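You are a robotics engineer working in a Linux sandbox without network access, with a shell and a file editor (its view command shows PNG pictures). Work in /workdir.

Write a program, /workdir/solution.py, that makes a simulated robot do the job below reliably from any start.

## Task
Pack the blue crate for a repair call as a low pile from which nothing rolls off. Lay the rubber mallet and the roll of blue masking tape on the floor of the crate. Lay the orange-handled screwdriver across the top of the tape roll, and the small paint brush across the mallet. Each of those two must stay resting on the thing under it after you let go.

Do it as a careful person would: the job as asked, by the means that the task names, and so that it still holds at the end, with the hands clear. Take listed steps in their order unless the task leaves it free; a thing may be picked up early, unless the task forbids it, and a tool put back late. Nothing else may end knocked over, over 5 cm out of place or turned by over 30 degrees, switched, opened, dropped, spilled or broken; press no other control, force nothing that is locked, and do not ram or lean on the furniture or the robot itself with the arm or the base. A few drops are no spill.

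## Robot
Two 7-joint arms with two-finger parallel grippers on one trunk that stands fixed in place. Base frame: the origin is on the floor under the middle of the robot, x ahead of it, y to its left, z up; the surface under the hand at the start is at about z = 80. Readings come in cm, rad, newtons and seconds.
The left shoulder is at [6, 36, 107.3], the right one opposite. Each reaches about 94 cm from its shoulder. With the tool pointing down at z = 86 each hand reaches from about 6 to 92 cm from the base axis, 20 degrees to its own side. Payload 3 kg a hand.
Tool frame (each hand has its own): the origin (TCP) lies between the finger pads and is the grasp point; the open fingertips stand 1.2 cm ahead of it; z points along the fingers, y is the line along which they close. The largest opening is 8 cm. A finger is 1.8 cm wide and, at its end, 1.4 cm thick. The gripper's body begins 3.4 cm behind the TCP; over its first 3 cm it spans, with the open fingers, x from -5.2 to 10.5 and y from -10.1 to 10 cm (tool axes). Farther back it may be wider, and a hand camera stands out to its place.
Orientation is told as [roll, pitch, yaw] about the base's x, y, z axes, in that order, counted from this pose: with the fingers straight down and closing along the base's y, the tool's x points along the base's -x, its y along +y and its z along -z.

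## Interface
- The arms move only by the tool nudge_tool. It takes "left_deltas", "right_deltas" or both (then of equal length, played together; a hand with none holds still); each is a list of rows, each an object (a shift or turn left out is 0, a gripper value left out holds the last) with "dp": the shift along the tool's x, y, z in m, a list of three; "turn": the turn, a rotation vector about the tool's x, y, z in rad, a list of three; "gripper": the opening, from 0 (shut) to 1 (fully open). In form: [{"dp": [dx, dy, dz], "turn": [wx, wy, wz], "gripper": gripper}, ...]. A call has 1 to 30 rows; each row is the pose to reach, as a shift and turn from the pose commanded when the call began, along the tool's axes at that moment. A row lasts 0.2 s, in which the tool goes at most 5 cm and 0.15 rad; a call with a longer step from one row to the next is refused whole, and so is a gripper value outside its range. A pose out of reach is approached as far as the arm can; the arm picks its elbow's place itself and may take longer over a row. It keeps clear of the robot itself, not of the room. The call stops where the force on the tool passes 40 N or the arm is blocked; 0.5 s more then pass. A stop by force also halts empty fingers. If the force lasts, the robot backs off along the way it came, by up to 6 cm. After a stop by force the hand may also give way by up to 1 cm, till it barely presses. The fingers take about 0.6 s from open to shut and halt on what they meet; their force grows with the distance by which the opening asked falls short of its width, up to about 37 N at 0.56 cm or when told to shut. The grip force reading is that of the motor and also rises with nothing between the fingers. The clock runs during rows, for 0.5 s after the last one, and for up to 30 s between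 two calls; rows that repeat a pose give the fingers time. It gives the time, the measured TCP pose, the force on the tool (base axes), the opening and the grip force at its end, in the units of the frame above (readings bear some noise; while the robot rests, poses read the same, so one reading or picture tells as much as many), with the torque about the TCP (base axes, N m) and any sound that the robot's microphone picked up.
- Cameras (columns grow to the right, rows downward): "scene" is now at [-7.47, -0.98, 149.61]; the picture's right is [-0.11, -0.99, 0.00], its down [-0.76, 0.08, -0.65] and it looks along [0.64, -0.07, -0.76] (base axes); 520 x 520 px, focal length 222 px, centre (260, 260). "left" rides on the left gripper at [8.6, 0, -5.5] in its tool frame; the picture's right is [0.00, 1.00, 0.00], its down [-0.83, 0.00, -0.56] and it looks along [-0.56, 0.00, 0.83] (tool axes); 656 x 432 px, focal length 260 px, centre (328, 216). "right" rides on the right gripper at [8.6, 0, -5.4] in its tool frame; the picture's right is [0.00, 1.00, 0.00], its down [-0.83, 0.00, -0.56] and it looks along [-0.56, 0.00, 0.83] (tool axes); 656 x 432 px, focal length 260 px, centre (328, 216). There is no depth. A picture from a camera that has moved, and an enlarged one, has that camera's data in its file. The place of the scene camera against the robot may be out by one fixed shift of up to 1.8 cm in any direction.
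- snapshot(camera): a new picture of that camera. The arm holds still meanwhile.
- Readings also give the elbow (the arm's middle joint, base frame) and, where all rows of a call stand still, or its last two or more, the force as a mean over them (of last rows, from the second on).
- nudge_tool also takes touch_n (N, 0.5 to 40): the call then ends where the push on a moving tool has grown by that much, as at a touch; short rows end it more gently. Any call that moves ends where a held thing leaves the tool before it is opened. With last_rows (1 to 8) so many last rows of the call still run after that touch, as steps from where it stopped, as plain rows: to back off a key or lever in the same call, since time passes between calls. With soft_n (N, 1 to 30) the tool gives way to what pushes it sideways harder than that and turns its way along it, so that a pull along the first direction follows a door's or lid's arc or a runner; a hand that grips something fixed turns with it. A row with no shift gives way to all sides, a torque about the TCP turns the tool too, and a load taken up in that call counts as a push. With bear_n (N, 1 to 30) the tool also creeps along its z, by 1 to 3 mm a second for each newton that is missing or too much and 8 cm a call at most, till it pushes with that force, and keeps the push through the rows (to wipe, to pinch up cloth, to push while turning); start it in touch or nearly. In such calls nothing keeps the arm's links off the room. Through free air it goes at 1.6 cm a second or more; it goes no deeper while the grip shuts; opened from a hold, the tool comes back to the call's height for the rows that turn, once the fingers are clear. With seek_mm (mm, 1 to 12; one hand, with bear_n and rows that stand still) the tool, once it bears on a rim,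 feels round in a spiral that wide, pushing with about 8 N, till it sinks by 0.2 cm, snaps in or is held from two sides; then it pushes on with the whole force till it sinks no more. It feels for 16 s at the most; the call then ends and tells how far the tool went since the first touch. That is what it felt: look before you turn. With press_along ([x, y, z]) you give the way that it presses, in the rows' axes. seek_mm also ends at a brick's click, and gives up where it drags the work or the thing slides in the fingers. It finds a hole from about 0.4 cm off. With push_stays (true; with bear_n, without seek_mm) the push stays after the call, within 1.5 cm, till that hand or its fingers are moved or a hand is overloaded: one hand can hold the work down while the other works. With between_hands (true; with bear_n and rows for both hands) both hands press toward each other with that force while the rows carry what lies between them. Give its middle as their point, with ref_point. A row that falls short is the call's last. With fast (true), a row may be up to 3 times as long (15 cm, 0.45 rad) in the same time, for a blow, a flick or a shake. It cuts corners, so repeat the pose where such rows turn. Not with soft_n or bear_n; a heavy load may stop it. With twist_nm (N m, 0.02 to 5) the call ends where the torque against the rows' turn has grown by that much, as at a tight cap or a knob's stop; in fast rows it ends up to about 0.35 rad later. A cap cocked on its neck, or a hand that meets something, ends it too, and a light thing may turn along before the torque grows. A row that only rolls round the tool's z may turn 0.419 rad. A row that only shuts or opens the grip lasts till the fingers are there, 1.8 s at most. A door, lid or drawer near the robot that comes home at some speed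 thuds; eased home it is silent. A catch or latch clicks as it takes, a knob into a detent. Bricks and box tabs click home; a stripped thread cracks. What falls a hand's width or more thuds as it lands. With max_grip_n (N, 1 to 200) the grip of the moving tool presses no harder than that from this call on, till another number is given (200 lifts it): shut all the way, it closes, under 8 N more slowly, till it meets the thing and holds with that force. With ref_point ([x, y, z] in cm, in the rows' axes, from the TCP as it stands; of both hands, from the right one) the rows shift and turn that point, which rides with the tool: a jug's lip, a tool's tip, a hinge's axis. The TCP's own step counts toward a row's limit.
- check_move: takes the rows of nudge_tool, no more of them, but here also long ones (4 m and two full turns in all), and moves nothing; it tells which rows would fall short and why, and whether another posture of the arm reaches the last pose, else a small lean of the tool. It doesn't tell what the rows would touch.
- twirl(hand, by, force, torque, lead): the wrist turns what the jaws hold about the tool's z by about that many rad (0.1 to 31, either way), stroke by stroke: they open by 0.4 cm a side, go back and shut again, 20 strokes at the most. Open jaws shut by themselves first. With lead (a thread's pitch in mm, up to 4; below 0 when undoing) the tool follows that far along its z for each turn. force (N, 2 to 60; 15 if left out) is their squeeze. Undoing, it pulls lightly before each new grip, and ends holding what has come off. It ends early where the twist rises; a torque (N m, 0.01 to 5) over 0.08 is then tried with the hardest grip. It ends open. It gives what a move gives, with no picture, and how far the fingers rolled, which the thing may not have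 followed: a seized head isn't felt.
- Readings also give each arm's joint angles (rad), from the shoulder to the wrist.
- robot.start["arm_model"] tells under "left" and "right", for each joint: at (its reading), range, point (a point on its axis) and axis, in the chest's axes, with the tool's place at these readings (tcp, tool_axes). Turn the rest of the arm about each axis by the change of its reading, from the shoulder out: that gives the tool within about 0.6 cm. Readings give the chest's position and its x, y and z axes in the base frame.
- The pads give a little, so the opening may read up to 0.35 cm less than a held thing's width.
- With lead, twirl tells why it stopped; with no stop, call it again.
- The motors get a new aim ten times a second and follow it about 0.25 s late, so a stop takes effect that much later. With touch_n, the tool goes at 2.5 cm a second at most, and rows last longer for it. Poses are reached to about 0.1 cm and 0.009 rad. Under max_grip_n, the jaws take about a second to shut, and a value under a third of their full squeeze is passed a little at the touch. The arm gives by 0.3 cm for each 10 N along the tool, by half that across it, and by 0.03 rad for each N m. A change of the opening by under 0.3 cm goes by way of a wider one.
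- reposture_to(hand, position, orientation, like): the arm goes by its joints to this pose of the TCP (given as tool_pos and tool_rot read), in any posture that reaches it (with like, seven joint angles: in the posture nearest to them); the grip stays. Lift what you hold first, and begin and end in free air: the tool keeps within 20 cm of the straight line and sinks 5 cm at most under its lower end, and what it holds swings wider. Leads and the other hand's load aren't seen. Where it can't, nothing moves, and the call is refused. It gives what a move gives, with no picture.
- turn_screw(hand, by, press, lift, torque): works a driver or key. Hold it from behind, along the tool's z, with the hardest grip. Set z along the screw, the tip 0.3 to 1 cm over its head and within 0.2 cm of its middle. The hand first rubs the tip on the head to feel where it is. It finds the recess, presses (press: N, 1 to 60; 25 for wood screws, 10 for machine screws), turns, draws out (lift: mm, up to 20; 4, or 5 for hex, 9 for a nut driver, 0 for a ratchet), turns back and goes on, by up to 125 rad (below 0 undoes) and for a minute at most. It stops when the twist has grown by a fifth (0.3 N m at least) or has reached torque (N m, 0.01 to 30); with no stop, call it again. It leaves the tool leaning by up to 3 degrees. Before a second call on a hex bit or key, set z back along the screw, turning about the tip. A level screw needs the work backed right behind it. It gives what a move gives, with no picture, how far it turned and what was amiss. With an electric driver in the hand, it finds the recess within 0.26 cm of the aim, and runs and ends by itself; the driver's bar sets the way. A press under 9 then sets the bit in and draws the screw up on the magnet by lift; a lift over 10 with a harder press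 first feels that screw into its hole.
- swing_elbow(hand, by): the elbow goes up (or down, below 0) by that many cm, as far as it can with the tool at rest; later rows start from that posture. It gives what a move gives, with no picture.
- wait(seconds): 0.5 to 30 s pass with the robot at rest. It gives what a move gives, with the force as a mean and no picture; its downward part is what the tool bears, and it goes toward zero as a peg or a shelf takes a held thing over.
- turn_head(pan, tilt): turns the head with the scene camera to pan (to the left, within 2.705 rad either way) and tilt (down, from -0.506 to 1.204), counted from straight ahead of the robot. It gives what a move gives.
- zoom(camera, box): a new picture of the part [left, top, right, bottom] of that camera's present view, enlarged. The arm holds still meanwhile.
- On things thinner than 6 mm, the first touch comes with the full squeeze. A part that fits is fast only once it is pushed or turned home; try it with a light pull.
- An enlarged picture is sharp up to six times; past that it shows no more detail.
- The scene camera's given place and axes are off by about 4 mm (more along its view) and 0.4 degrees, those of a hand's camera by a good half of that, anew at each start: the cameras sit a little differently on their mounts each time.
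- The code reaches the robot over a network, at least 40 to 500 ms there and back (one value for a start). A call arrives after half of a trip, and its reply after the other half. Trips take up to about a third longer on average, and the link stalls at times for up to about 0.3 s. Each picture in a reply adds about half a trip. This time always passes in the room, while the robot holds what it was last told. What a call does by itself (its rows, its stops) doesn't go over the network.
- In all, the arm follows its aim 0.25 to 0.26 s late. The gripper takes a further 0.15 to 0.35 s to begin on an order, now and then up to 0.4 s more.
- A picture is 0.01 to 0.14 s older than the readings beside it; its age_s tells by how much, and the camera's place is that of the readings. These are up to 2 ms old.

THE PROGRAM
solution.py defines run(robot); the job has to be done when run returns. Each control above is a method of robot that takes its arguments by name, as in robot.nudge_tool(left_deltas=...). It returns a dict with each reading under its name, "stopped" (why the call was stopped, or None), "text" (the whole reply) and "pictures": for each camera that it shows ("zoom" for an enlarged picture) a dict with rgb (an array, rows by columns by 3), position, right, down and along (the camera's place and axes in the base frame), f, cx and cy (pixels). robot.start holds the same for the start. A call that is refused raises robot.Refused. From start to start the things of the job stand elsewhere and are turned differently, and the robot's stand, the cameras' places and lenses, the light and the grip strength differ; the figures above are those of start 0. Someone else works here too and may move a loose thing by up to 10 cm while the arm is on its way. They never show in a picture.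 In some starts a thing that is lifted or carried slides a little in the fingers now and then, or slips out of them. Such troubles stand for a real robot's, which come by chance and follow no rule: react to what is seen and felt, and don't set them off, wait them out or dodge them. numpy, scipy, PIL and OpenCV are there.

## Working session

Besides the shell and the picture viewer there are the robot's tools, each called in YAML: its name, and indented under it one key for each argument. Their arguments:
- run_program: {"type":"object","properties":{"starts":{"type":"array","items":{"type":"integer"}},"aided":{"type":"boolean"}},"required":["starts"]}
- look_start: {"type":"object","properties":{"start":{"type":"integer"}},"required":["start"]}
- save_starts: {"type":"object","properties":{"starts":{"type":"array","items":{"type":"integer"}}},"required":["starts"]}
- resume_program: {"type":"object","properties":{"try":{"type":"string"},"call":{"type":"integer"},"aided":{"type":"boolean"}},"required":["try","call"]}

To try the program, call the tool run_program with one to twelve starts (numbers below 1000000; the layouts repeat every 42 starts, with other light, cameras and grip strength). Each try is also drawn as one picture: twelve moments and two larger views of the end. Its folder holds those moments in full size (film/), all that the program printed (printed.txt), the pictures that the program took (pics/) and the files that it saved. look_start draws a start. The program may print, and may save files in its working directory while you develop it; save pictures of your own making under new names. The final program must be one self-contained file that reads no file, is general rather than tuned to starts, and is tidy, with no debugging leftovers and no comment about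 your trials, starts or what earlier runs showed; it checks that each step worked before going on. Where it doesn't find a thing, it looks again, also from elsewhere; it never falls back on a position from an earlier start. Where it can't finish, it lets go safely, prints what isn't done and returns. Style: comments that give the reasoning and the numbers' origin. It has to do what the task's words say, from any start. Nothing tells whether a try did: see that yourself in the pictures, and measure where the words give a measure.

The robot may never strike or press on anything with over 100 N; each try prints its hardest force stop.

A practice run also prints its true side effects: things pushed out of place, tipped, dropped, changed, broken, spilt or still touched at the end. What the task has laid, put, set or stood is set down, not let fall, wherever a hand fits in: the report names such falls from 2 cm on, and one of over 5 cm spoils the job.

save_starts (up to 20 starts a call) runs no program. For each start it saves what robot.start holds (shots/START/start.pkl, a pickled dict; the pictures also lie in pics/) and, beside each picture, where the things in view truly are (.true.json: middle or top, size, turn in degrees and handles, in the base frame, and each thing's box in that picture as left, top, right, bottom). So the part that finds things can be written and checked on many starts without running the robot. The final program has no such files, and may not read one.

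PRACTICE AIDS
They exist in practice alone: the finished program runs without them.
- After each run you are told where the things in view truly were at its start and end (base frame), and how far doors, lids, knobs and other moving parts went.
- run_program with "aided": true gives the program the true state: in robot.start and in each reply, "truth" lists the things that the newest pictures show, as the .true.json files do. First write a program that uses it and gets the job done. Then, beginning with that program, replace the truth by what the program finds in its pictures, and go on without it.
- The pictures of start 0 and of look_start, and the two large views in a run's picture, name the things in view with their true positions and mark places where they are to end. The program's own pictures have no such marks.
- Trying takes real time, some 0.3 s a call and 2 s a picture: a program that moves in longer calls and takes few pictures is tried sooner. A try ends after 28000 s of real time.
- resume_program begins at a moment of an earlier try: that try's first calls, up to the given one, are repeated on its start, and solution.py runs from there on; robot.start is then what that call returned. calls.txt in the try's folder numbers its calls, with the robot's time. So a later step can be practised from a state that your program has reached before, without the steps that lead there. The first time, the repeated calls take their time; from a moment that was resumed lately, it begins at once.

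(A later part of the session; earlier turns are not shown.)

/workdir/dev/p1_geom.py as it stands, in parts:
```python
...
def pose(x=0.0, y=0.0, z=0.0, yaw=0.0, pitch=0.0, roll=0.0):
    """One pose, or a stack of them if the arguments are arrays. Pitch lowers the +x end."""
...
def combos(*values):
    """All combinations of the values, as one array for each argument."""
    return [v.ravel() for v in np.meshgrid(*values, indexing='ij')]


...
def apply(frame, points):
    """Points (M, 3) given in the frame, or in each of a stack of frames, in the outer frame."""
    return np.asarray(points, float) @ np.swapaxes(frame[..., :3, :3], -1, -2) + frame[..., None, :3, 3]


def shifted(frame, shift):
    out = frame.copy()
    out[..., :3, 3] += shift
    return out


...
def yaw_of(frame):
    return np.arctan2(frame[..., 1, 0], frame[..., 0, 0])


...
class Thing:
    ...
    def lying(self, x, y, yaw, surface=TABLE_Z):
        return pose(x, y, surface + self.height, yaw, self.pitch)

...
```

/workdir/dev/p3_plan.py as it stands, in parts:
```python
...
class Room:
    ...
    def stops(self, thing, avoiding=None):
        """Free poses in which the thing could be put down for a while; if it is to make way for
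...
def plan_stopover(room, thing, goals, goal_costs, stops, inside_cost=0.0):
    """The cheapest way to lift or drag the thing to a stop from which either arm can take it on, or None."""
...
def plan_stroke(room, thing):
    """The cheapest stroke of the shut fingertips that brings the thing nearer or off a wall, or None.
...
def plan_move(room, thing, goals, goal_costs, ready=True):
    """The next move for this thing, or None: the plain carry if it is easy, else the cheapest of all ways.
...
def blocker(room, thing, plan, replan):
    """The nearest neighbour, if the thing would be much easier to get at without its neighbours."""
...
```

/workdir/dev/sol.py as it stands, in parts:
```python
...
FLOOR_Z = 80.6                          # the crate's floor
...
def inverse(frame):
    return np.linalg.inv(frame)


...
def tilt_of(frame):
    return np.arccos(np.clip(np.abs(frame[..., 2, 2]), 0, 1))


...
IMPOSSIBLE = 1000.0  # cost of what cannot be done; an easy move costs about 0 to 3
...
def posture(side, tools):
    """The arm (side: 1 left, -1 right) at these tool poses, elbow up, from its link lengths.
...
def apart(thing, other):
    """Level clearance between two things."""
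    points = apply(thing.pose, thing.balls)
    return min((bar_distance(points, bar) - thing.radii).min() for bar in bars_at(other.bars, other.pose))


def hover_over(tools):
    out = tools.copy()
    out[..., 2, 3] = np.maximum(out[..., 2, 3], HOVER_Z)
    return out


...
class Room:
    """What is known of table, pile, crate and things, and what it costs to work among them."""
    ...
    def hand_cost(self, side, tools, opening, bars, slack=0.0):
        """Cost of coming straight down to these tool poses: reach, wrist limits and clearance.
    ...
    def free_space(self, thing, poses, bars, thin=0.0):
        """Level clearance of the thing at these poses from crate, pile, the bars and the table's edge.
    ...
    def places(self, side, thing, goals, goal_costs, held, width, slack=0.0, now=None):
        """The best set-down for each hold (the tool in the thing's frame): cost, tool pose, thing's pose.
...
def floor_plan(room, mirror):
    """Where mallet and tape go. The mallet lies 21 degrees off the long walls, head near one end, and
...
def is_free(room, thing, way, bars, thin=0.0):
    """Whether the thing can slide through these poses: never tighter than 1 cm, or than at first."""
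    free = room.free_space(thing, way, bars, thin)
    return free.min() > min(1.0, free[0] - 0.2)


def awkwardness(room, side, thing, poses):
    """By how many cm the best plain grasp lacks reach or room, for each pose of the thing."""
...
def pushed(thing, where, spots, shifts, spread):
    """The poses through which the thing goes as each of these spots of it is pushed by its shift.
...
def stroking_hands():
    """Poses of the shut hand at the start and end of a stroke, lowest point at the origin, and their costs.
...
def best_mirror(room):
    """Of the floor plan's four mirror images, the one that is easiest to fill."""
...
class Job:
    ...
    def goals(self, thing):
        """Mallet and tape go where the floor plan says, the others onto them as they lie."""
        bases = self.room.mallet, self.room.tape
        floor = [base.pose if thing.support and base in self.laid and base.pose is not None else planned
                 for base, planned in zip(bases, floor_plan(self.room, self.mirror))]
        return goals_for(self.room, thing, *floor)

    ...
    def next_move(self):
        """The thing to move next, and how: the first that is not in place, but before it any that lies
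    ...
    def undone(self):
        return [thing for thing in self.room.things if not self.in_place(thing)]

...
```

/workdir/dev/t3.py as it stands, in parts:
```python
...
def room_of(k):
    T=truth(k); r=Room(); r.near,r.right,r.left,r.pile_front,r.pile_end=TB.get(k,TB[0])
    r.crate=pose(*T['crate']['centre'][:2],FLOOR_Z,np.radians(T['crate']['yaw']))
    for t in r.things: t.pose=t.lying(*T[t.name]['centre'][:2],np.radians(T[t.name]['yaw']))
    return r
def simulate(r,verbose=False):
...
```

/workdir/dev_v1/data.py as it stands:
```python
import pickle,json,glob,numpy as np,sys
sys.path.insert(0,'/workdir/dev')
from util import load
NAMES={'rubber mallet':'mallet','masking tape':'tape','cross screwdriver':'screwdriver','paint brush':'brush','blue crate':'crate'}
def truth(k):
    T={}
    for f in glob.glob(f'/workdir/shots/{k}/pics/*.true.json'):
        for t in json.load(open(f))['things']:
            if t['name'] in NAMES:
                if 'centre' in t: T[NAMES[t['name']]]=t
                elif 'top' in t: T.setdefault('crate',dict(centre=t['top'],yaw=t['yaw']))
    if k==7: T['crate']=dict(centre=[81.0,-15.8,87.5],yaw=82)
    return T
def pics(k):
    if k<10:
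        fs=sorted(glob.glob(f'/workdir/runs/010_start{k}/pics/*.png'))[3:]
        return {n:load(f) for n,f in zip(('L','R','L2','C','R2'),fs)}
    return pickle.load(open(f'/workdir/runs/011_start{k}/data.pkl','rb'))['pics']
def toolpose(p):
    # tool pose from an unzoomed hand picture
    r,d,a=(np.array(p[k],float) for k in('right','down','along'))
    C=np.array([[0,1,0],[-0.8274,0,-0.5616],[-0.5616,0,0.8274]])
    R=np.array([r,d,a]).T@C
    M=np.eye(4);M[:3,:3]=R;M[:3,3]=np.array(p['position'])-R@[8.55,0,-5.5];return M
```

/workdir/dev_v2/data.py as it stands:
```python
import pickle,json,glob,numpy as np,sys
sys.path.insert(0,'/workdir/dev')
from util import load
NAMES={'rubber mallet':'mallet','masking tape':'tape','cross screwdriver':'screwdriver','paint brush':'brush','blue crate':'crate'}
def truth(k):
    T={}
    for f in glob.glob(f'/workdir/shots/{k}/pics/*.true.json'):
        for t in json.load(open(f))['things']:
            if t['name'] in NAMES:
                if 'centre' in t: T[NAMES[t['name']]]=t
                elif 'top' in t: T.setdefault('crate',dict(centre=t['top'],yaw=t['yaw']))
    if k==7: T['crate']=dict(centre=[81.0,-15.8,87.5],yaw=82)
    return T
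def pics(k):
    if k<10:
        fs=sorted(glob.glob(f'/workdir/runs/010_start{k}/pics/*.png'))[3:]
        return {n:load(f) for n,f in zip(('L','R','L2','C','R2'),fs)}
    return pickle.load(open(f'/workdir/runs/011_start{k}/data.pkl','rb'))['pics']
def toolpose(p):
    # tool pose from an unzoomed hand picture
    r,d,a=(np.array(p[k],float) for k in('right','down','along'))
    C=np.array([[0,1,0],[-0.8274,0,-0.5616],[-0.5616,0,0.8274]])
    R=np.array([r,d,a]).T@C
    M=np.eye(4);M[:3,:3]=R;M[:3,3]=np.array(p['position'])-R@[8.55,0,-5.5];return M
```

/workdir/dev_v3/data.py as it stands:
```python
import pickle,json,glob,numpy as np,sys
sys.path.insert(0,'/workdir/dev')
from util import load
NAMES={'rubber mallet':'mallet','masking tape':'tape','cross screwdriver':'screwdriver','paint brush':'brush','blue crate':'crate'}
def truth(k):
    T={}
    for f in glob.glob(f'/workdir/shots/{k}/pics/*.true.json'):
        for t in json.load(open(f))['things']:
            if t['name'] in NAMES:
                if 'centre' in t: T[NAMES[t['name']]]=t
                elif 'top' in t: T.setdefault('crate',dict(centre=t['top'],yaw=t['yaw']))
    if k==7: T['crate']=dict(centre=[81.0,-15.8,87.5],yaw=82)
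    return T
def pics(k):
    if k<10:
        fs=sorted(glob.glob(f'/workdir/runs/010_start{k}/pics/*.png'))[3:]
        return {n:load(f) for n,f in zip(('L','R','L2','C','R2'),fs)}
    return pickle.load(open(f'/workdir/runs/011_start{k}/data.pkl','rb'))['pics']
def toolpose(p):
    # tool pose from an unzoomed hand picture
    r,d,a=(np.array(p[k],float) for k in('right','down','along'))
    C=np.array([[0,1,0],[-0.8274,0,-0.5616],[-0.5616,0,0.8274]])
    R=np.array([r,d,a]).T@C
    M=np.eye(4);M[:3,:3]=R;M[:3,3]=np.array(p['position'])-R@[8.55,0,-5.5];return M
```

```bash
cd /workdir/dev; cat hook.py drop.py t3.py t5.py build.sh ed.py
```

```text
# ===== DEV HOOK (not part of the final program) =====
import time as _time, pickle as _pickle, traceback as _tb
_NAMES={'rubber mallet':'mallet','masking tape':'tape','cross screwdriver':'screwdriver','paint brush':'brush','blue crate':'crate'}
_S=dict(truth={},n=0,t=0,job=None,pics=[])
_log=open('log.txt','w')
def L(*a): print(f"[{_S['n']} {_S['t']:.0f}s]",*a,file=_log,flush=True)
def _p(P): return 'None' if P is None else f"({P[0,3]:.2f},{P[1,3]:.2f},{P[2,3]:.2f} y{np.degrees(yaw_of(P)):.1f} p{np.degrees(np.arcsin(-P[2,0])):.1f} r{np.degrees(np.arcsin(P[2,1])):.1f})"
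def _err(name,P):
    t=_S['truth'].get(name)
    if t is None or P is None: return ''
    a=np.radians(t['yaw']); d=P[:2,3]-t['centre'][:2]; per=180 if name=='crate' else 360
    return f"ERR s{d[0]*np.cos(a)+d[1]*np.sin(a):.2f} l{-d[0]*np.sin(a)+d[1]*np.cos(a):.2f} y{0 if name=='tape' else (np.degrees(yaw_of(P))-t['yaw']+per/2)%per-per/2:.1f} tz{t['centre'][2]} tilt{t.get('tilt')}"
class _Robot:
    def __init__(s,r): s._r=r; s.start=r.start; s.Refused=r.Refused
    def __getattr__(s,n):
        f=getattr(s._r,n)
        def g(**k):
            if _S['t']>1000: raise KeyError('dev time cap')
            r=f(**k); _S['n']+=1; _S['t']=r.get('time_s',_S['t']); _S['last']=r
            if r.get('pictures'):
                _S['truth']={_NAMES[t['name']]:t for t in r.get('truth',[]) if t['name'] in _NAMES and 'centre' in t}
                j=_S['job']; a=j.arms[1 if k['camera']=='left' else -1]
                _S['pics'].append(dict(n=_S['n'],cam=k['camera'],tool=a.tool,opening=a.opening,truth=_S['truth'],thing=a.thing and a.thing.name,held=a.held,est={t.name:t.pose for t in j.room.things},crate=j.room.crate))
            if r.get('stopped'):
                h='left' if 'left_deltas' in k else 'right'
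                L('   stop',r['stopped'][:(150 if 'as much as' not in r['stopped'] else 0)],r.get(h+'_tool_pos'),r.get(h+'_wrist_force'))
            return r
        return g
def _wrap(cls,name,before=None,after=None):
    f=getattr(cls,name)
    def g(*a,**k):
        if before: before(*a,**k)
        try: r=f(*a,**k)
        except Setback as e:
            if not getattr(e,'seen',0): L('SETBACK',e); e.seen=1
            raise
        if after: after(r,*a,**k)
        return r
    setattr(cls,name,g)
def _acc(r,j,t,fits,*x):
    b=max(fits,key=merit,default=None); L(' see',t.name,r,b and f'q{b.quality:.2f}/{b.share:.2f} n{len(fits)} '+_p(b.pose)+' '+_err(t.name,b.pose))
_wrap(Job,'accept',after=_acc)
_wrap(Job,'recheck_crate',after=lambda r,j,v:L(' crate',_p(j.room.crate),_err('crate',j.room.crate)))
_wrap(Job,'see_held',after=lambda r,j,a,v:L(' held',a.thing.name,_p(inverse(a.held@DOWN)),f'open{a.opening}',_err(a.thing.name,a.tool@inverse(a.held))))
_wrap(Job,'see_below',after=lambda r,j,v,s:s and L(' below',s.name,_p(s.pose),_err(s.name,s.pose)))
_wrap(Job,'pick',before=lambda j,a,t,p:L('PICK',t.name,a.name,f'c{p.cost:.1f} o{p.opening:.1f} tilt{np.degrees(tilt_of(p.tool)):.0f}',_p(p.tool@DOWN),'at',apply(inverse(p.gripped),[p.tool[:3,3]])[0].round(1),'stop',_p(p.stop)),after=lambda r,j,a,t,p:L(' gripped',a.opening,_p(inverse(a.held@DOWN))))
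_wrap(Job,'stroke',before=lambda j,a,t,p:L('STROKE',t.name,a.name,f'c{p.cost:.1f}',_p(p.start@DOWN),_p(p.end@DOWN)),after=lambda r,j,a,t,p:L(' ended',_p(a.tool@DOWN)))
_wrap(Job,'touch_down',after=lambda r,j,a,g,*x:L(' down',_p(g),f'dz{a.tool[2,3]-(g@a.held)[2,3]:.2f}'))
_wrap(Job,'drag',before=lambda j,a,s:L('DRAG',_p(s)))
_wrap(Job,'find',before=lambda j,t:L('FIND',t.name))
_wrap(Job,'inspect',before=lambda j:L('INSPECT'))
_wrap(Job,'advance',before=lambda j:L('ADVANCE',[a.reply[a.name+'_joint angles'][0:3:2] for a in j.arms.values()]))
_wrap(Job,'next_move')
_wrap(Arm,'straighten',before=lambda a:L('STRAIGHTEN',a.name,a.reply[a.name+'_joint angles']),after=lambda r,a:L('  ->',a.reply[a.name+'_joint angles']))
_wrap(Job,'put'); _wrap(Job,'travel')
_cross=crossing
def crossing(b,m):
    r=_cross(b,m)
    import sys
    _S['c']=_S.get('c',0)+(sys._getframe(1).f_code.co_name=='balance')
    if sys._getframe(1).f_code.co_name=='balance' and _S['c']%2==0:
        T=_S['truth']; tr=''
        if 'brush' in T and 'mallet' in T: tr=_cross(*(pose(*T[n]['centre'],np.radians(T[n]['yaw'])) for n in('brush','mallet'))).round(2)
        L(' crossing',r.round(2),'true',tr,_p(b))
    return r
_init=Job.__init__
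def _i(s,r): _init(s,r); _S['job']=s
Job.__init__=_i
_run=run
def run(robot):
    t0=_time.time()
    try: (globals().get('experiment') or _run)(_Robot(robot))
    except Exception: L(_tb.format_exc()); print(_tb.format_exc()[-300:])
    L('END real',round(_time.time()-t0),'layings',{t.name:n for t,n in _S['job'].layings.items()})
    _pickle.dump(_S['pics'],open('pics.pkl','wb'))

# ===== DEV: forced drops over the rim =====
_D=dict(n={},rng=None)
_travel=Job.travel
def _t(j,arm,goal,exactly=True):
    t=arm.thing
    if _D['rng'] is None: _D['rng']=np.random.default_rng(int(abs(arm.tool[0,3])*1000))
    if t is not None and _D['n'].get(t.name,0)<1 and j.room.in_crate(goal[None,:3,3])[0] and not j.room.in_crate(arm.tool[None,:3,3])[0]:
        load=np.c_[apply(inverse(arm.held),t.balls),t.radii]
        path=j.room.free_path(arm.side,arm.tool,goal,load)
        path=np.concatenate([blend(a,b,[0,.25,.5,.75]) for a,b in zip(path[:-1],path[1:])])
        com=apply(path@inverse(arm.held),[(t.balance,0,0)])[:,0]
        uv=np.abs(apply(inverse(j.room.crate),com)[:,:2]); d=(RIM_INNER+.5-uv).min(1)
        want=_D['rng'].uniform(-1,1)*(9 if t.name=='mallet' else 4)
        k=int(np.argmin(np.abs(d-want)))
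        _D['n'][t.name]=_D['n'].get(t.name,0)+1
        arm.follow(list(path[:k+1:2]),3.0)
        L('FORCED DROP',t.name,f'inside by {d[k]:.1f}',_p(arm.tool@inverse(arm.held)))
        arm.grip(8.0); arm.grip(0.0); j.check_hold(arm)
    return _travel(j,arm,goal,exactly)
Job.travel=_t
from data import *
from sol import *
import time
TB={0:(47,-55.5,38,100,-42),2:(47,-45.5,47.5,100,-31.5),6:(52,-55.5,38,105,-42),11:(47,-50.5,43,100,-36.5),14:(52,-50.5,43,105,-36.5)}
for k,j in((10,6),(12,6),(17,14),(18,14)):TB[k]=TB[j]
def room_of(k):
    T=truth(k); r=Room(); r.near,r.right,r.left,r.pile_front,r.pile_end=TB.get(k,TB[0])
    r.crate=pose(*T['crate']['centre'][:2],FLOOR_Z,np.radians(T['crate']['yaw']))
    for t in r.things: t.pose=t.lying(*T[t.name]['centre'][:2],np.radians(T[t.name]['yaw']))
    return r
def simulate(r,verbose=False):
    m=best_mirror(r); floor=floor_plan(r,m); line=str(m); ok=True; log=[]
    for t in r.things:
        line+=' | '+t.name[:3]
        for it in range(8):
            goals,gc=goals_for(r,t,*floor); p=plan_move(r,t,goals,gc)
            if p is None: line+=' NONE'; ok=False; t.pose=goals[gc.argmin()]; break
            log.append((t,t.pose,p)); S='LR'[p.side<0]
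            if isinstance(p,Stroke):
                d=(p.end[:3,3]-p.start[:3,3])*[1,1,0]; line+=f" stroke{S}({p.cost:.0f},{np.degrees(tilt_of(p.start)):.0f}d,z{p.start[2,3]:.1f},{d[0]:.0f},{d[1]:.0f})"; t.pose=p.result
            elif p.stop is not None:
                line+=f" {'lift' if p.firm else 'drag'}{S}({p.cost:.0f},{np.degrees(tilt_of(p.tool)):.0f}d{'*' if p.opening==8 else ''}->{p.stop[0,3]:.0f},{p.stop[1,3]:.0f},{np.degrees(yaw_of(p.stop)):.0f})"; t.pose=t.lying(*p.stop[:2,3],yaw_of(p.stop),r.surface(p.stop))
            else:
                line+=f" {S}({p.cost:.0f},{np.degrees(tilt_of(p.tool)):.0f}d{'*' if p.opening==8 else ''})"
                g=r.places(p.side,t,goals,gc,(inverse(p.gripped)@p.tool)[None],p.width)
                if g[0][0]>=IMPOSSIBLE: line+='!'
                t.pose=g[2][0]; break
        else: ok=False; line+=' STUCK'
    return ok,line,log
if __name__=='__main__':
  for k in range(20):
    t0=time.time(); ok,line,_=simulate(room_of(k)); print(k,line,round(time.time()-t0,1),flush=True)
# replay track / see_held on a run's pictures
from rp import *
import types,time
def fakejob(s):
    j=Job.__new__(Job); j.room=r=Room(); r.near,r.right,r.left,r.pile_front,r.pile_end=(47,-50.5,43,100,-36.5); r.crate=s['crate']
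    for t in r.things: t.pose=s['est'][t.name]
    return j
def err(P,t):
    d=apply(inverse(pose(*t['centre'],np.radians(t['yaw']))),[P[:3,3]])[0]
    return f"d{d.round(2)} yaw{np.degrees(wrap(yaw_of(P)-np.radians(t['yaw']))):.1f} p{np.degrees(-np.arcsin(P[2,0])):.1f} tilt{t['tilt']}"
if __name__=='__main__':
  S=shots('012_start11'); N=sorted(S)
  for ns,name in (((14,),'mallet'),((17,),'mallet'),((47,),'mallet'),((67,69),'mallet'),((95,97),'tape'),((125,127),'screwdriver'),((130,),'brush'),((133,),'brush'),((166,168),'brush'),((170,172),'brush'),((170,172),'mallet'),((170,172),'tape'),((170,172),'screwdriver'),((175,),'brush'),((178,),'brush'),((203,205),'brush'),((208,),'brush'),((245,),'mallet')):
    ns=[min(N,key=lambda k:abs(k-n)) for n in ns]
    s=S[ns[-1]]; j=fakejob(s); t=[t for t in j.room.things if t.name==name][0]
    for o in j.room.things:
        if o.name=='mallet' and j.room.holds(o): o.pose=o.lying(*o.pose[:2,3],yaw_of(o.pose),FLOOR_Z)
        if o.name=='brush' and j.room.holds(o): o.pose=o.pose.copy(); o.pose[2,3]=84.3
    acc=j.accept; out=[]
    j.accept=lambda th,f:(out.append(f[0]),acc(th,f))[1]
    t0=time.time(); ok=j.track([view(S[n])[0] for n in ns],t); f=out[0]
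    print(ns,name,ok,f'q{f.quality:.2f}/{f.share:.2f}',err(f.pose,s['truth'][name]),round(time.time()-t0,1))
  for ns in ((53,55,57,60),(81,83,85,88),(110,112,114,117),(139,142,144,147),(184,186,188,191)):
    arm=types.SimpleNamespace(held=S[ns[0]]['held'])
    for n in ns:
        s=S[n]; j=fakejob(s); arm.tool=s['tool']; arm.thing=[t for t in j.room.things if t.name==s['thing']][0]
        j.see_held(arm,view(s)[0]); print(n,s['thing'],err(arm.thing.pose,s['truth'][s['thing']]))
cd /workdir; cat dev/p[1-9]_*.py > dev/sol.py; cat dev/sol.py $1 > solution.py
def sub(f,a,b):
    s=open(f).read(); assert s.count(a)==1,(f,a,s.count(a)); open(f,'w').write(s.replace(a,b))
def between(f,a,b,new):
    s=open(f).read(); i=s.index(a); k=s.index(b,i); open(f,'w').write(s[:i]+new+s[k:])
g,v,p,j='p1_geom.py','p2_vision.py','p3_plan.py','p4_job.py'
```

```bash
cd /workdir/dev; bash build.sh dev/hook.py; cat > t15.py <<'EOF'
from t3 import *
r=room_of(6)
for t in r.things: print(t.name,t.pose[:3,3].round(1),np.degrees(yaw_of(t.pose)).round(0))
print('crate',r.crate[:3,3],np.degrees(yaw_of(r.crate)))
ok,line,log=simulate(r); print(line)
r=room_of(6); m=best_mirror(r); fl=floor_plan(r,m); r.mallet.pose,r.tape.pose=fl
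thing=r.screwdriver; room=r
side = 1 if thing.pose[1, 3] > 0 else -1
index, turn, length, on_top = combos(np.arange(len(thing.spots)), np.arange(16) * np.pi / 8, (3.8, 7.0), (False, True))
x, y, top, half = np.array(thing.spots)[index].T
across = np.abs(np.sin(turn))
spread = np.full(len(index), thing.rub[1])
fit = (across > 0.67) | on_top
fit &= ~on_top | (across > 0.99) & (length < 4.0) & (half > 1.0)
spread[on_top] = np.inf
surface, bearing = room.surface(thing.pose), yaw_of(thing.pose) + turn
direction = np.c_[np.cos(bearing), np.sin(bearing), 0 * bearing]
flat = thing.lying(*thing.pose[:2, 3], yaw_of(thing.pose), surface)
ways = pushed(thing, flat, np.c_[x, y, top], direction * length[:, None], spread)
others = room.others(thing)
free = [k for k in np.flatnonzero(fit) if is_free(room, thing, ways[k], others, thin=0.5)]
lack = awkwardness(room, side, thing, np.r_[ways[free, -1], thing.pose[None]])
print(lack[-1])
starts, ends, hand_costs = stroking_hands()
for k,l in zip(free,lack):
    if l>lack[-1]: continue
    behind = 0.2 + 0.7 * across[k] if on_top[k] else (half[k] + 1.9) / across[k]
    spot = apply(thing.pose, [(x[k], y[k], 0)])[0] - behind * direction[k]
    spot[2] = spot[2] + top[k] - 0.3 if on_top[k] else surface + 0.4
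    tools = shifted(starts, spot), shifted(ends, spot + (length[k] + behind / 2) * direction[k])
    c0=room.hand_cost(side, tools[0], 0.0, others, 0.8); c1=room.hand_cost(side, tools[1], 0.0, others, 0.8)
    print(x[k],np.degrees(turn[k]),length[k],on_top[k],round(l,2),spot.round(1),c0.min().round(1),c1.min().round(1),(c0+c1).min().round(1), posture(side,hover_over(tools[0]))[0].min().round(2), posture(side,tools[0])[0].min().round(2))
EOF
python t15.py; grep -h STROKE ../runs/*start6/log.txt 2>/dev/null | head; ls ../runs | tail -30
```

```text
mallet [70.8 18.5 82.1] -178.0
tape [78.3 33.  81.2] -89.0
screwdriver [ 97.  -43.8  81.3] 78.0
brush [ 81.9 -48.4  80.6] 156.0
crate [ 68.7 -12.9  80.6] -83.0
(-1, 1) | mal R(2,7d) | tap L(1,0d) | scr NONE | bru R(1,0d)
14.86374881540412
-4.5 45.0 3.8 False 12.69 [ 98.8 -52.3  80.4] 2238.5 1015.4 3281.6 72.77 74.95
-4.5 45.0 7.0 False 10.77 [ 98.8 -52.3  80.4] 2238.5 2.0 2518.2 72.77 74.95
-4.5 67.5 3.8 False 11.78 [ 99.2 -50.3  80.4] 2263.8 1015.1 3291.1 72.83 75.02
-4.5 90.0 3.8 False 11.57 [ 99.5 -48.9  80.4] 2292.1 2.7 2295.5 72.9 75.1
-4.5 112.5 3.8 False 12.16 [ 99.8 -47.5  80.4] 2329.1 2.0 2332.5 72.99 75.19
-7.0 45.0 3.8 False 10.64 [ 98.3 -54.9  80.4] 2262.3 2.3 2497.0 72.85 75.02
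-7.0 45.0 7.0 False 6.84 [ 98.3 -54.9  80.4] 2262.3 2.3 2427.5 72.85 75.02
-7.0 67.5 3.8 False 9.46 [ 98.8 -52.8  80.4] 2271.5 1.7 2274.9 72.86 75.04
3.5 45.0 7.0 False 14.14 [ 99.4 -43.   80.4] 2021.1 1003.0 3153.1 72.13 74.38
3.5 67.5 7.0 False 11.1 [ 99.7 -41.7  80.4] 2084.9 1000.5 3335.3 72.31 74.54
3.5 90.0 3.8 False 13.44 [ 99.9 -40.8  80.4] 2134.1 1005.7 3308.6 72.44 74.68
3.5 90.0 7.0 False 9.86 [ 99.9 -40.8  80.4] 2134.1 1.4 3057.1 72.44 74.68
3.5 112.5 3.8 False 13.47 [100.1 -39.9  80.4] 2186.7 1001.0 3232.8 72.58 74.82
3.5 112.5 7.0 False 8.81 [100.1 -39.9  80.4] 2186.7 1.2 2666.2 72.58 74.82
3.5 247.49999999999997 3.8 False 12.87 [ 95.8 -39.   80.4] 1023.0 2156.4 3293.5 68.25 70.63
3.5 247.49999999999997 7.0 False 11.13 [ 95.8 -39.   80.4] 1023.0 3167.0 4304.0 68.25 70.63
3.5 270.0 3.8 False 13.01 [ 95.6 -39.9  80.4] 1000.1 2314.3 3472.6 68.11 70.52
3.5 270.0 7.0 False 11.83 [ 95.6 -39.9  80.4] 1000.1 3470.0 4628.3 68.11 70.52
3.5 292.5 3.8 False 13.38 [ 95.4 -40.8  80.4] 1007.2 2267.8 3446.5 67.98 70.42
3.5 292.5 7.0 False 12.79 [ 95.4 -40.8  80.4] 1007.2 3407.2 4585.9 67.98 70.42
3.5 315.0 3.8 False 13.86 [ 95.1 -42.1  80.4] 1001.2 2007.7 3125.9 67.81 70.25
3.5 315.0 7.0 False 13.77 [ 95.1 -42.1  80.4] 1001.2 2970.2 4105.8 67.81 70.25
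7.0 67.5 3.8 False 14.83 [100.4 -38.3  80.4] 2292.3 1016.2 3321.6 72.87 75.1
7.0 67.5 7.0 False 13.13 [100.4 -38.3  80.4] 2292.3 1002.8 3484.3 72.87 75.1
7.0 90.0 3.8 False 14.65 [100.6 -37.4  80.4] 2354.4 1002.7 3497.6 73.04 75.26
7.0 90.0 7.0 False 11.05 [100.6 -37.4  80.4] 2354.4 1003.2 3528.6 73.04 75.26
7.0 112.5 3.8 False 14.72 [100.8 -36.5  80.4] 2420.0 1006.8 3544.0 73.22 75.44
7.0 112.5 7.0 False 11.04 [100.8 -36.5  80.4] 2420.0 2.1 3435.7 73.22 75.44
7.0 247.49999999999997 3.8 False 13.14 [ 96.5 -35.6  80.4] 1023.2 2362.1 3563.3 68.91 71.27
7.0 247.49999999999997 7.0 False 11.65 [ 96.5 -35.6  80.4] 1023.2 3349.4 4538.3 68.91 71.27
7.0 270.0 3.8 False 13.21 [ 96.3 -36.5  80.4] 1015.8 2533.5 3563.3 68.73 71.08
7.0 270.0 7.0 False 12.11 [ 96.3 -36.5  80.4] 1015.8 3682.0 4711.8 68.73 71.08
7.0 292.5 3.8 False 13.52 [ 96.1 -37.4  80.4] 1005.9 2501.7 3575.7 68.55 70.91
7.0 292.5 7.0 False 12.94 [ 96.1 -37.4  80.4] 1005.9 3650.8 4724.9 68.55 70.91
7.0 315.0 3.8 False 13.94 [ 95.8 -38.7  80.4] 1002.6 2252.1 3377.5 68.32 70.69
7.0 315.0 7.0 False 13.81 [ 95.8 -38.7  80.4] 1002.6 3240.0 4365.5 68.32 70.69
[67 179s] STROKE screwdriver right c7.3 (95.44,-51.37,84.73 y-170.7 p43.5 r16.6) (92.41,-51.54,84.66 y-176.0 p30.8 r12.3)
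[71 189s] STROKE screwdriver right c8.5 (95.54,-51.72,84.69 y-170.7 p43.5 r16.6) (92.85,-51.89,84.63 y-176.0 p30.8 r12.3)
[84 216s] STROKE screwdriver right c7.0 (94.88,-52.00,84.66 y-173.6 p37.5 r14.6) (92.44,-49.56,84.66 y-173.6 p37.5 r14.6)
[97 244s] STROKE screwdriver right c6.4 (93.60,-48.33,84.63 y-4.2 p-31.4 r12.5) (91.13,-42.37,84.63 y-4.2 p-31.4 r12.5)
[111 280s] STROKE screwdriver right c5.9 (93.43,-46.49,84.73 y-4.2 p-31.4 r12.5) (91.00,-44.05,84.73 y-4.2 p-31.4 r12.5)
013_start14
013_start5
013_start8
013_start9
014_start10
014_start13
014_start16
014_start17
014_start19
014_start6
015_start0
015_start13
015_start2
015_start3
015_start4
015_start7
016_start0
016_start13
016_start2
016_start3
016_start4
016_start7
017_start0
017_start1
017_start11
017_start12
017_start15
017_start18
018_start12
019_start12
```

```bash
cd /workdir/dev; cat > t3.py <<'EOF'
from data import *
from sol import *
import time,sys
TB={0:(47,-55.5,38,100,-42),2:(47,-45.5,47.5,100,-31.5),6:(52,-55.5,38,105,-42),11:(47,-50.5,43,100,-36.5),14:(52,-50.5,43,105,-36.5)}
for k,j in((10,6),(12,6),(17,14),(18,14)):TB[k]=TB[j]
def room_of(k):
    T=truth(k); r=Room(); r.near,r.right,r.left,r.pile_front,r.pile_end=TB.get(k,TB[0])
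    r.crate=pose(*T['crate']['centre'][:2],FLOOR_Z,np.radians(T['crate']['yaw']))
    for t in r.things: t.pose=t.lying(*T[t.name]['centre'][:2],np.radians(T[t.name]['yaw']))
    return r
def job_of(r):
    j=Job.__new__(Job); j.room=r; j.laid=set(); j.handled=set(); j.layings=dict.fromkeys(r.things,0); j.mirror=None; return j
def simulate(r,j=None,most=16):
    j=j or job_of(r)
    if j.mirror is None: j.mirror=best_mirror(r)
    line=str(j.mirror); log=[]; last=None
    for it in range(most):
        if not j.undone(): return True,line,log
        try: t,p=j.next_move()
        except Setback as e: return False,line+f' NONE {e}',log
        if t is not last: line+=' | '+t.name[:3]
        last=t; log.append((t,t.pose,p)); S='LR'[p.side<0]; j.laid.discard(t)
        if isinstance(p,Stroke):
            d=(p.end[:3,3]-p.start[:3,3])*[1,1,0]; line+=f" stroke{S}({p.cost:.0f},{np.degrees(tilt_of(p.start)):.0f}d,z{p.start[2,3]:.1f},{d[0]:.0f},{d[1]:.0f})"; t.pose=p.result
        elif p.stop is not None:
            line+=f" {'lift' if p.firm else 'drag'}{S}({p.cost:.0f},{np.degrees(tilt_of(p.tool)):.0f}d{'*' if p.opening==8 else ''}->{p.stop[0,3]:.0f},{p.stop[1,3]:.0f},{np.degrees(yaw_of(p.stop)):.0f})"; t.pose=t.lying(*p.stop[:2,3],yaw_of(p.stop),r.surface(p.stop))
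        else:
            line+=f" {S}({p.cost:.0f},{np.degrees(tilt_of(p.tool)):.0f}d{'*' if p.opening==8 else ''})"
            g=r.places(p.side,t,*j.goals(t),(inverse(p.gripped)@p.tool)[None],p.width)
            if g[0][0]>=IMPOSSIBLE: line+='!'
            t.pose=g[2][0]; j.laid.add(t); j.layings[t]+=1
    return False,line+' STUCK',log
def one(k):
    t0=time.time(); ok,line,_=simulate(room_of(k)); return f'{k} {line} {time.time()-t0:.1f}'
if __name__=='__main__':
    from multiprocessing import Pool
    for l in Pool(4).imap(one,[int(a) for a in sys.argv[1:]] or range(20)): print(l,flush=True)
EOF
nproc; OMP_NUM_THREADS=1 python t3.py
```

```text
2
0 (-1, 1) | mal liftL(15,15d*->58,-8,60) R(1,0d) | tap L(0,0d) | scr R(5,28d) | bru strokeR(11,28d,z82.1,5,-8) R(3,0d) 9.9
1 (1, 1) | mal liftL(6,7d->66,16,153) R(1,7d) | tap L(1,7d) | scr R(1,14d) | bru R(1,7d) 4.4
2 (-1, -1) | mal L(2,7d) | tap L(0,0d) | scr R(0,5d) | bru R(1,0d) 4.3
3 (1, 1) | mal L(2,15d) | tap L(0,0d) | scr R(2,8d) | bru R(1,0d) 4.7
4 (-1, -1) | mal liftL(5,7d->70,12,-180) R(1,7d) | tap L(1,7d) | scr R(3,9d) | bru R(1,0d) 4.3
5 (-1, 1) | mal L(2,14d) | tap L(1,7d) | scr strokeR(18,28d,z84.4,-4,-2) R(3,9d) | bru R(1,0d) 8.1
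6 (-1, 1) | mal R(2,7d) | tap L(1,0d) NONE the screwdriver lies where neither hand can get at it 9.3
7 (-1, -1) | mal R(2,7d) | tap R(4,7d*) | scr R(2,8d) | bru R(1,0d) 2.6
8 (1, 1) | mal R(2,0d) | tap L(0,0d) | scr dragR(6,7d->70,-48,-21) R(0,0d) | bru R(1,0d) 6.6
9 (-1, -1) | mal liftL(6,7d->70,12,-67) R(1,7d) | tap R(0,7d) | scr strokeR(11,21d,z81.8,-2,-5) liftR(12,21d->66,8,166) R(0,5d) | bru R(1,0d) 11.2
10 (1, -1) | mal R(2,10d) | tap L(4,21d) | scr R(9,9d*) | bru R(1,0d) 6.5
11 (-1, -1) | mal L(1,7d) | tap L(0,0d) | scr R(1,8d) | bru R(1,0d) 4.1
12 (-1, -1) | mal L(4,22d) | tap L(1,7d) | scr R(0,0d) | bru R(1,0d) 3.6
13 (-1, -1) | mal L(1,15d) | tap L(0,0d) | scr strokeR(24,41d,z84.9,-4,-1) strokeR(16,28d,z84.7,-4,-1) R(4,5d) | bru R(1,0d) 14.0
14 (1, 1) | mal liftL(7,0d->59,12,86) R(1,7d) | tap liftL(6,21d->63,20,10) R(0,7d) | scr strokeR(12,34d,z82.2,-1,-5) R(3,14d) | bru R(1,0d) 6.8
15 (-1, 1) | mal R(1,0d) | tap L(1,7d) | scr R(1,8d) | bru R(1,0d) 4.6
16 (1, -1) | mal R(5,0d*) | tap L(1,7d) | scr R(7,9d*) | bru R(1,0d) 3.7
17 (-1, -1) | mal liftL(9,15d->67,20,-122) R(2,7d) | tap L(1,7d) | scr dragR(10,14d->79,-40,-146) R(1,8d) | bru R(1,0d) 6.0
18 (1, 1) | mal L(1,7d) | tap L(3,28d) | scr R(3,14d) | bru R(3,0d) 4.0
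19 (1, 1) | mal L(3,19d) | tap L(0,0d) | scr dragR(8,7d->66,-44,-135) R(0,8d) | bru R(1,0d) 5.6
```

```bash
cd /workdir/dev; cat >> t15.py <<'EOF'
print('----')
for k in np.flatnonzero(fit&on_top):
    print(x[k],np.degrees(turn[k]),length[k],room.free_space(thing,ways[k],others,0.5).round(1), room.free_space(thing,ways[k],[],0.5).round(1),awkwardness(room,side,thing,ways[k,-1:]))
print(r.near,r.right,r.left,r.pile_front,r.pile_end, apart(thing,r.brush))
EOF
python t15.py | sed -n '/----/,$p'
```

```text
----
-4.5 90.0 3.8 [2.6 2.8 2.7 1.7 0.8] [2.6 2.8 3.  3.2 3.4] [11.10261274]
-4.5 270.0 3.8 [2.6 2.4 2.2 2.  1.8] [2.6 2.4 2.2 2.  1.8] [18.62826887]
-7.0 90.0 3.8 [2.6 2.8 2.7 1.7 0.8] [2.6 2.8 3.  3.2 3.4] [11.10261274]
-7.0 270.0 3.8 [2.6 2.4 2.2 2.  1.8] [2.6 2.4 2.2 2.  1.8] [18.62826887]
52 -55.5 38 105 -42 4.573296586462007
```

View /workdir/shots/6/pics/000_scene.png

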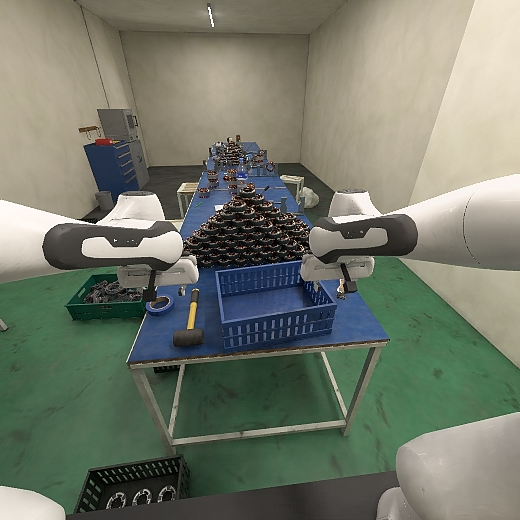

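```bash
cd /workdir/dev; cat > t16.py <<'EOF'
from t3 import *
r=room_of(6); j=job_of(r); j.mirror=best_mirror(r); fl=floor_plan(r,j.mirror); r.mallet.pose,r.tape.pose=fl; j.laid={r.mallet,r.tape}
t=r.screwdriver; goals=j.goals(t)
plan=lambda: plan_move(r,t,*goals)
print(plan(), blocker(r,t,None,plan))
b=r.brush.pose; r.brush.pose=None; print(plan(), plan_stroke(r,t)); r.brush.pose=b
st=r.stops(r.brush,avoiding=t); print(len(st)); print(plan_stopover(r,r.brush,*j.goals(r.brush),st))
room=r; thing=t
starts, ends, hand_costs = stroking_hands()
for x,top in ((-4.5,1.55),(-7,1.6)):
    bearing=yaw_of(t.pose)+np.pi/2; d=np.array([np.cos(bearing),np.sin(bearing),0])
    spot=apply(t.pose,[(x,0,0)])[0]-0.9*d; spot[2]+=top-0.3
    T=shifted(starts,spot); sp,bend,tw=posture(-1,T)[:3]; c=r.hand_cost(-1,T,0.0,[],0.8)
    k=sp.argmin(); print(spot,sp.min(),bend[k],tw[k],c.min(), np.sort(sp)[:5], np.sort(sp[bend>0.13])[:5])
EOF
python t16.py; grep -n "STROKE\|see screw\|ended" ../runs/014_start6/log.txt | head -20; grep -n "def plan_stroke" -A48 ../dev_v3/p3_plan.py
```

```text
None None
None None
691
Carry(cost=np.float64(2.3278170649303536), side=-1, tool=array([[  0.91354546,  -0.40673664,   0.        ,  79.61613636],
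       [ -0.40673664,  -0.91354546,   0.        , -47.38315839],
       [  0.        ,   0.        ,  -1.        ,  81.45      ],
       [  0.        ,   0.        ,   0.        ,   1.        ]]), opening=np.float64(6.1), gripped=array([[ -0.91354546,  -0.40673664,   0.        ,  81.9       ],
       [  0.40673664,  -0.91354546,   0.        , -48.4       ],
       [  0.        ,   0.        ,   1.        ,  80.6       ],
       [  0.        ,   0.        ,   0.        ,   1.        ]]), width=np.float64(3.5), firm=np.True_, stop=array([[ -0.91354546,  -0.40673664,   0.        ,  75.        ],
       [  0.40673664,  -0.91354546,   0.        , -48.5       ],
       [  0.        ,   0.        ,   1.        ,  80.6       ],
       [  0.        ,   0.        ,   0.        ,   1.        ]]))
[ 96.94547861 -48.38526386  82.729952  ] 72.03505212359877 0.3074900318092176 -0.3787266721079121 1141.1953699140354 [72.03505212 72.03505212 72.03505212 72.03505212 72.13169066] [72.03505212 72.03505212 72.03505212 72.03505212 72.13169066]
[ 96.42611516 -50.82867683  82.87992534] 71.87567551911953 0.2742114980944073 -0.43351131401950105 1081.3827956375178 [71.87567552 71.87567552 71.87567552 71.87567552 71.9527042 ] [71.87567552 71.87567552 71.87567552 71.87567552 71.9527042 ]
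4:[9 15s]  see screwdriver True q0.56/1.00 n9 (96.36,-43.72,81.29 y77.7 p2.6 r0.2) ERR s-0.06 l0.64 y-0.3 tz81.5 tilt0
35:[67 179s] STROKE screwdriver right c7.3 (95.44,-51.37,84.73 y-170.7 p43.5 r16.6) (92.41,-51.54,84.66 y-176.0 p30.8 r12.3)
36:[71 189s]  see screwdriver True q0.84/0.79 n1 (97.25,-44.08,81.31 y76.9 p2.2 r-0.0) ERR s-0.22 l-0.30 y-1.1 tz81.5 tilt0
40:[71 189s] STROKE screwdriver right c8.5 (95.54,-51.72,84.69 y-170.7 p43.5 r16.6) (92.85,-51.89,84.63 y-176.0 p30.8 r12.3)
41:[74 193s]  see screwdriver True q0.84/0.82 n1 (97.25,-44.08,81.30 y76.9 p2.2 r0.0) ERR s-0.22 l-0.31 y-1.1 tz81.5 tilt0
43:[77 200s]  see screwdriver True q0.91/0.64 n1 (97.20,-44.17,81.31 y76.7 p2.3 r0.0) ERR s-0.32 l-0.28 y-1.3 tz81.5 tilt0
45:[80 209s]  ended (92.77,-52.02,84.57 y-176.6 p30.7 r12.1)
46:[84 216s]  see screwdriver True q0.78/1.00 n1 (95.87,-43.63,81.27 y77.6 p2.4 r0.1) ERR s-0.15 l-0.50 y-3.4 tz81.6 tilt43
48:[84 216s] STROKE screwdriver right c7.0 (94.88,-52.00,84.66 y-173.6 p37.5 r14.6) (92.44,-49.56,84.66 y-173.6 p37.5 r14.6)
49:[87 221s]  see screwdriver True q0.84/0.90 n1 (95.91,-43.76,81.30 y77.8 p2.3 r0.0) ERR s-0.28 l-0.56 y-3.2 tz81.6 tilt43
51:[90 228s]  see screwdriver True q0.91/0.66 n1 (95.91,-43.86,81.30 y77.7 p2.2 r-0.0) ERR s-0.38 l-0.58 y-3.3 tz81.6 tilt43
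52:[93 237s]  ended (92.49,-50.06,84.83 y-173.4 p37.8 r14.6)
53:[97 244s]  see screwdriver True q0.79/1.00 n1 (97.31,-42.96,81.30 y53.9 p2.2 r-0.9) ERR s-0.16 l-0.60 y-2.1 tz81.6 tilt43
55:[97 244s] STROKE screwdriver right c6.4 (93.60,-48.33,84.63 y-4.2 p-31.4 r12.5) (91.13,-42.37,84.63 y-4.2 p-31.4 r12.5)
56:[101 255s]  see screwdriver True q0.84/0.83 n1 (97.26,-42.54,81.30 y54.6 p3.1 r0.1) ERR s0.17 l-0.32 y-1.4 tz81.6 tilt43
58:[104 263s]  see screwdriver True q0.90/1.00 n1 (97.13,-42.65,81.23 y52.8 p4.5 r-0.1) ERR s0.01 l-0.27 y-3.2 tz81.6 tilt43
60:[107 274s]  ended (90.89,-41.82,83.18 y-5.2 p-31.4 r12.7)
61:[111 280s]  see screwdriver True q0.82/0.99 n1 (96.87,-41.35,81.33 y53.3 p2.8 r0.0) ERR s0.25 l-0.28 y-2.7 tz81.3 tilt79
63:[111 280s] STROKE screwdriver right c5.9 (93.43,-46.49,84.73 y-4.2 p-31.4 r12.5) (91.00,-44.05,84.73 y-4.2 p-31.4 r12.5)
64:[114 286s]  see screwdriver True q0.86/0.81 n1 (96.89,-41.52,81.30 y53.3 p2.4 r-0.0) ERR s0.12 l-0.39 y-2.7 tz81.3 tilt79
387:def plan_stroke(room, thing):
388-    """A stroke of the shut fingertips that brings the thing nearer or off a wall, or None."""
389-    def awkwardness(poses):  # an upright hand reaches 80 cm and is 10 cm wide to each side
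390-        points = apply(poses, [(thing.holds[0][0], 0, 0)])
391-        reach = np.hypot(points[..., 0, 0] - 6.0, np.abs(points[..., 0, 1]) - 36.0)
392-        wall = room.wall_distance(points, room.in_crate(points)[..., 0])[..., 0]
393-        return np.maximum(0, reach - 76.0) + 0.6 * np.maximum(0, 13.0 - wall)
394-
395-    # The screwdriver's rubber sticks to the table, so it is rolled instead, by a quarter turn onto its
396-    # next flat; if its thin shaft meets something it just swings round.
397-    rolling = thing is room.screwdriver
398-    bearing, length = (combos(yaw_of(thing.pose) + np.array([-0.5, 0.5]) * np.pi, (3.8,)) if rolling
399-                       else combos(np.arange(16) * np.pi / 8, (3.0, 6.0)))
400-    shifts = np.c_[np.cos(bearing), np.sin(bearing), 0 * bearing] * length[:, None]
401-    ways = np.array([blend(thing.pose, shifted(thing.pose, shift), np.linspace(0, 1, 5)) for shift in shifts])
402-    gains = awkwardness(thing.pose) - awkwardness(ways[:, -1])
403-    useful = [k for k in np.argsort(-gains) if gains[k] > 0.4 and is_free(room, thing, ways[k], [], thin=0.5)]
404-    # The hand may lean any way, and straighten up as it goes.
405-    yaw, toward, lean, ease = combos(np.arange(8) * np.pi / 4, np.arange(16) * np.pi / 8, np.linspace(0, 0.84, 8), (1.0, 0.7))
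406-    hands = [pose(yaw=toward, pitch=-angle) @ pose(yaw=yaw - toward) @ DOWN for angle in (lean, lean * ease)]
407-    for hand in hands:  # put the fingertips' lowest point at the origin
408-        tip = np.c_[np.clip(-hand[:, 2, :2] / 0.2, -1, 1) * [0.9, 1.4], np.full(len(hand), 1.2)]
409-        hand[:, :3, 3] = -np.einsum('nij,nj->ni', hand[:, :3, :3], tip)
410-    side = 1 if thing.pose[1, 3] > 0 else -1
411-    plans, others, surface = [], room.others(thing), room.surface(thing.pose)
412-    for k in useful[:10]:
413-        way = unit(shifts[k])
414-        price = 0.7 * (gains.max() - gains[k]) + 6.0 * (not is_free(room, thing, ways[k], others))  # loose things give way
415-        # Fingertips on the table behind the thing rake it along surely; on top of it they need friction.
416-        across = np.cross(thing.pose[:3, 0], way)[2] ** 2 > 0.45 or thing is room.tape
417-        starts = ((3.4, True, 0.0), (0.9, False, 2.0), (0.2, False, 3.0))[1 if rolling else 0 if across else 2:]
418-        for spot, (behind, low, extra) in itertools.product(apply(thing.pose, thing.spots), starts):
419-            if thing is room.tape and (spot - thing.pose[:3, 3]) @ way < 4.4:
420-                continue
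421-            start = np.r_[(spot - behind * way)[:2], surface + 0.4 if low else spot[2] - 0.3]
422-            tools = shifted(hands[0], start), shifted(hands[1], start + shifts[k] + behind * way / 2)
423-            cost = sum(room.hand_cost(side, tool, 0.0, others, slack=0.8) for tool in tools) + 2 * lean ** 2 + (1 - ease)
424-            j = np.argmin(cost)
425-            plans.append(Stroke(cost[j] + extra + price, side, tools[0][j], tools[1][j]))
426-    return min(plans, key=lambda plan: plan.cost, default=None)
427-
428-
429-def plan_move(room, thing, goals, goal_costs):
430-    """What to do next for this thing: the plain carry if it is easy, else the cheapest of all ways."""
431-    direct = plan_carry(room, thing, goals, goal_costs)[0]
432-    if direct.cost < 9.0:
433-        return direct
434-    options = [(direct.cost, direct)]
435-    for planner, surcharge in ((lambda: plan_stopover(room, thing, goals, goal_costs), 3.0), (lambda: plan_stroke(room, thing), 12.0)):
```

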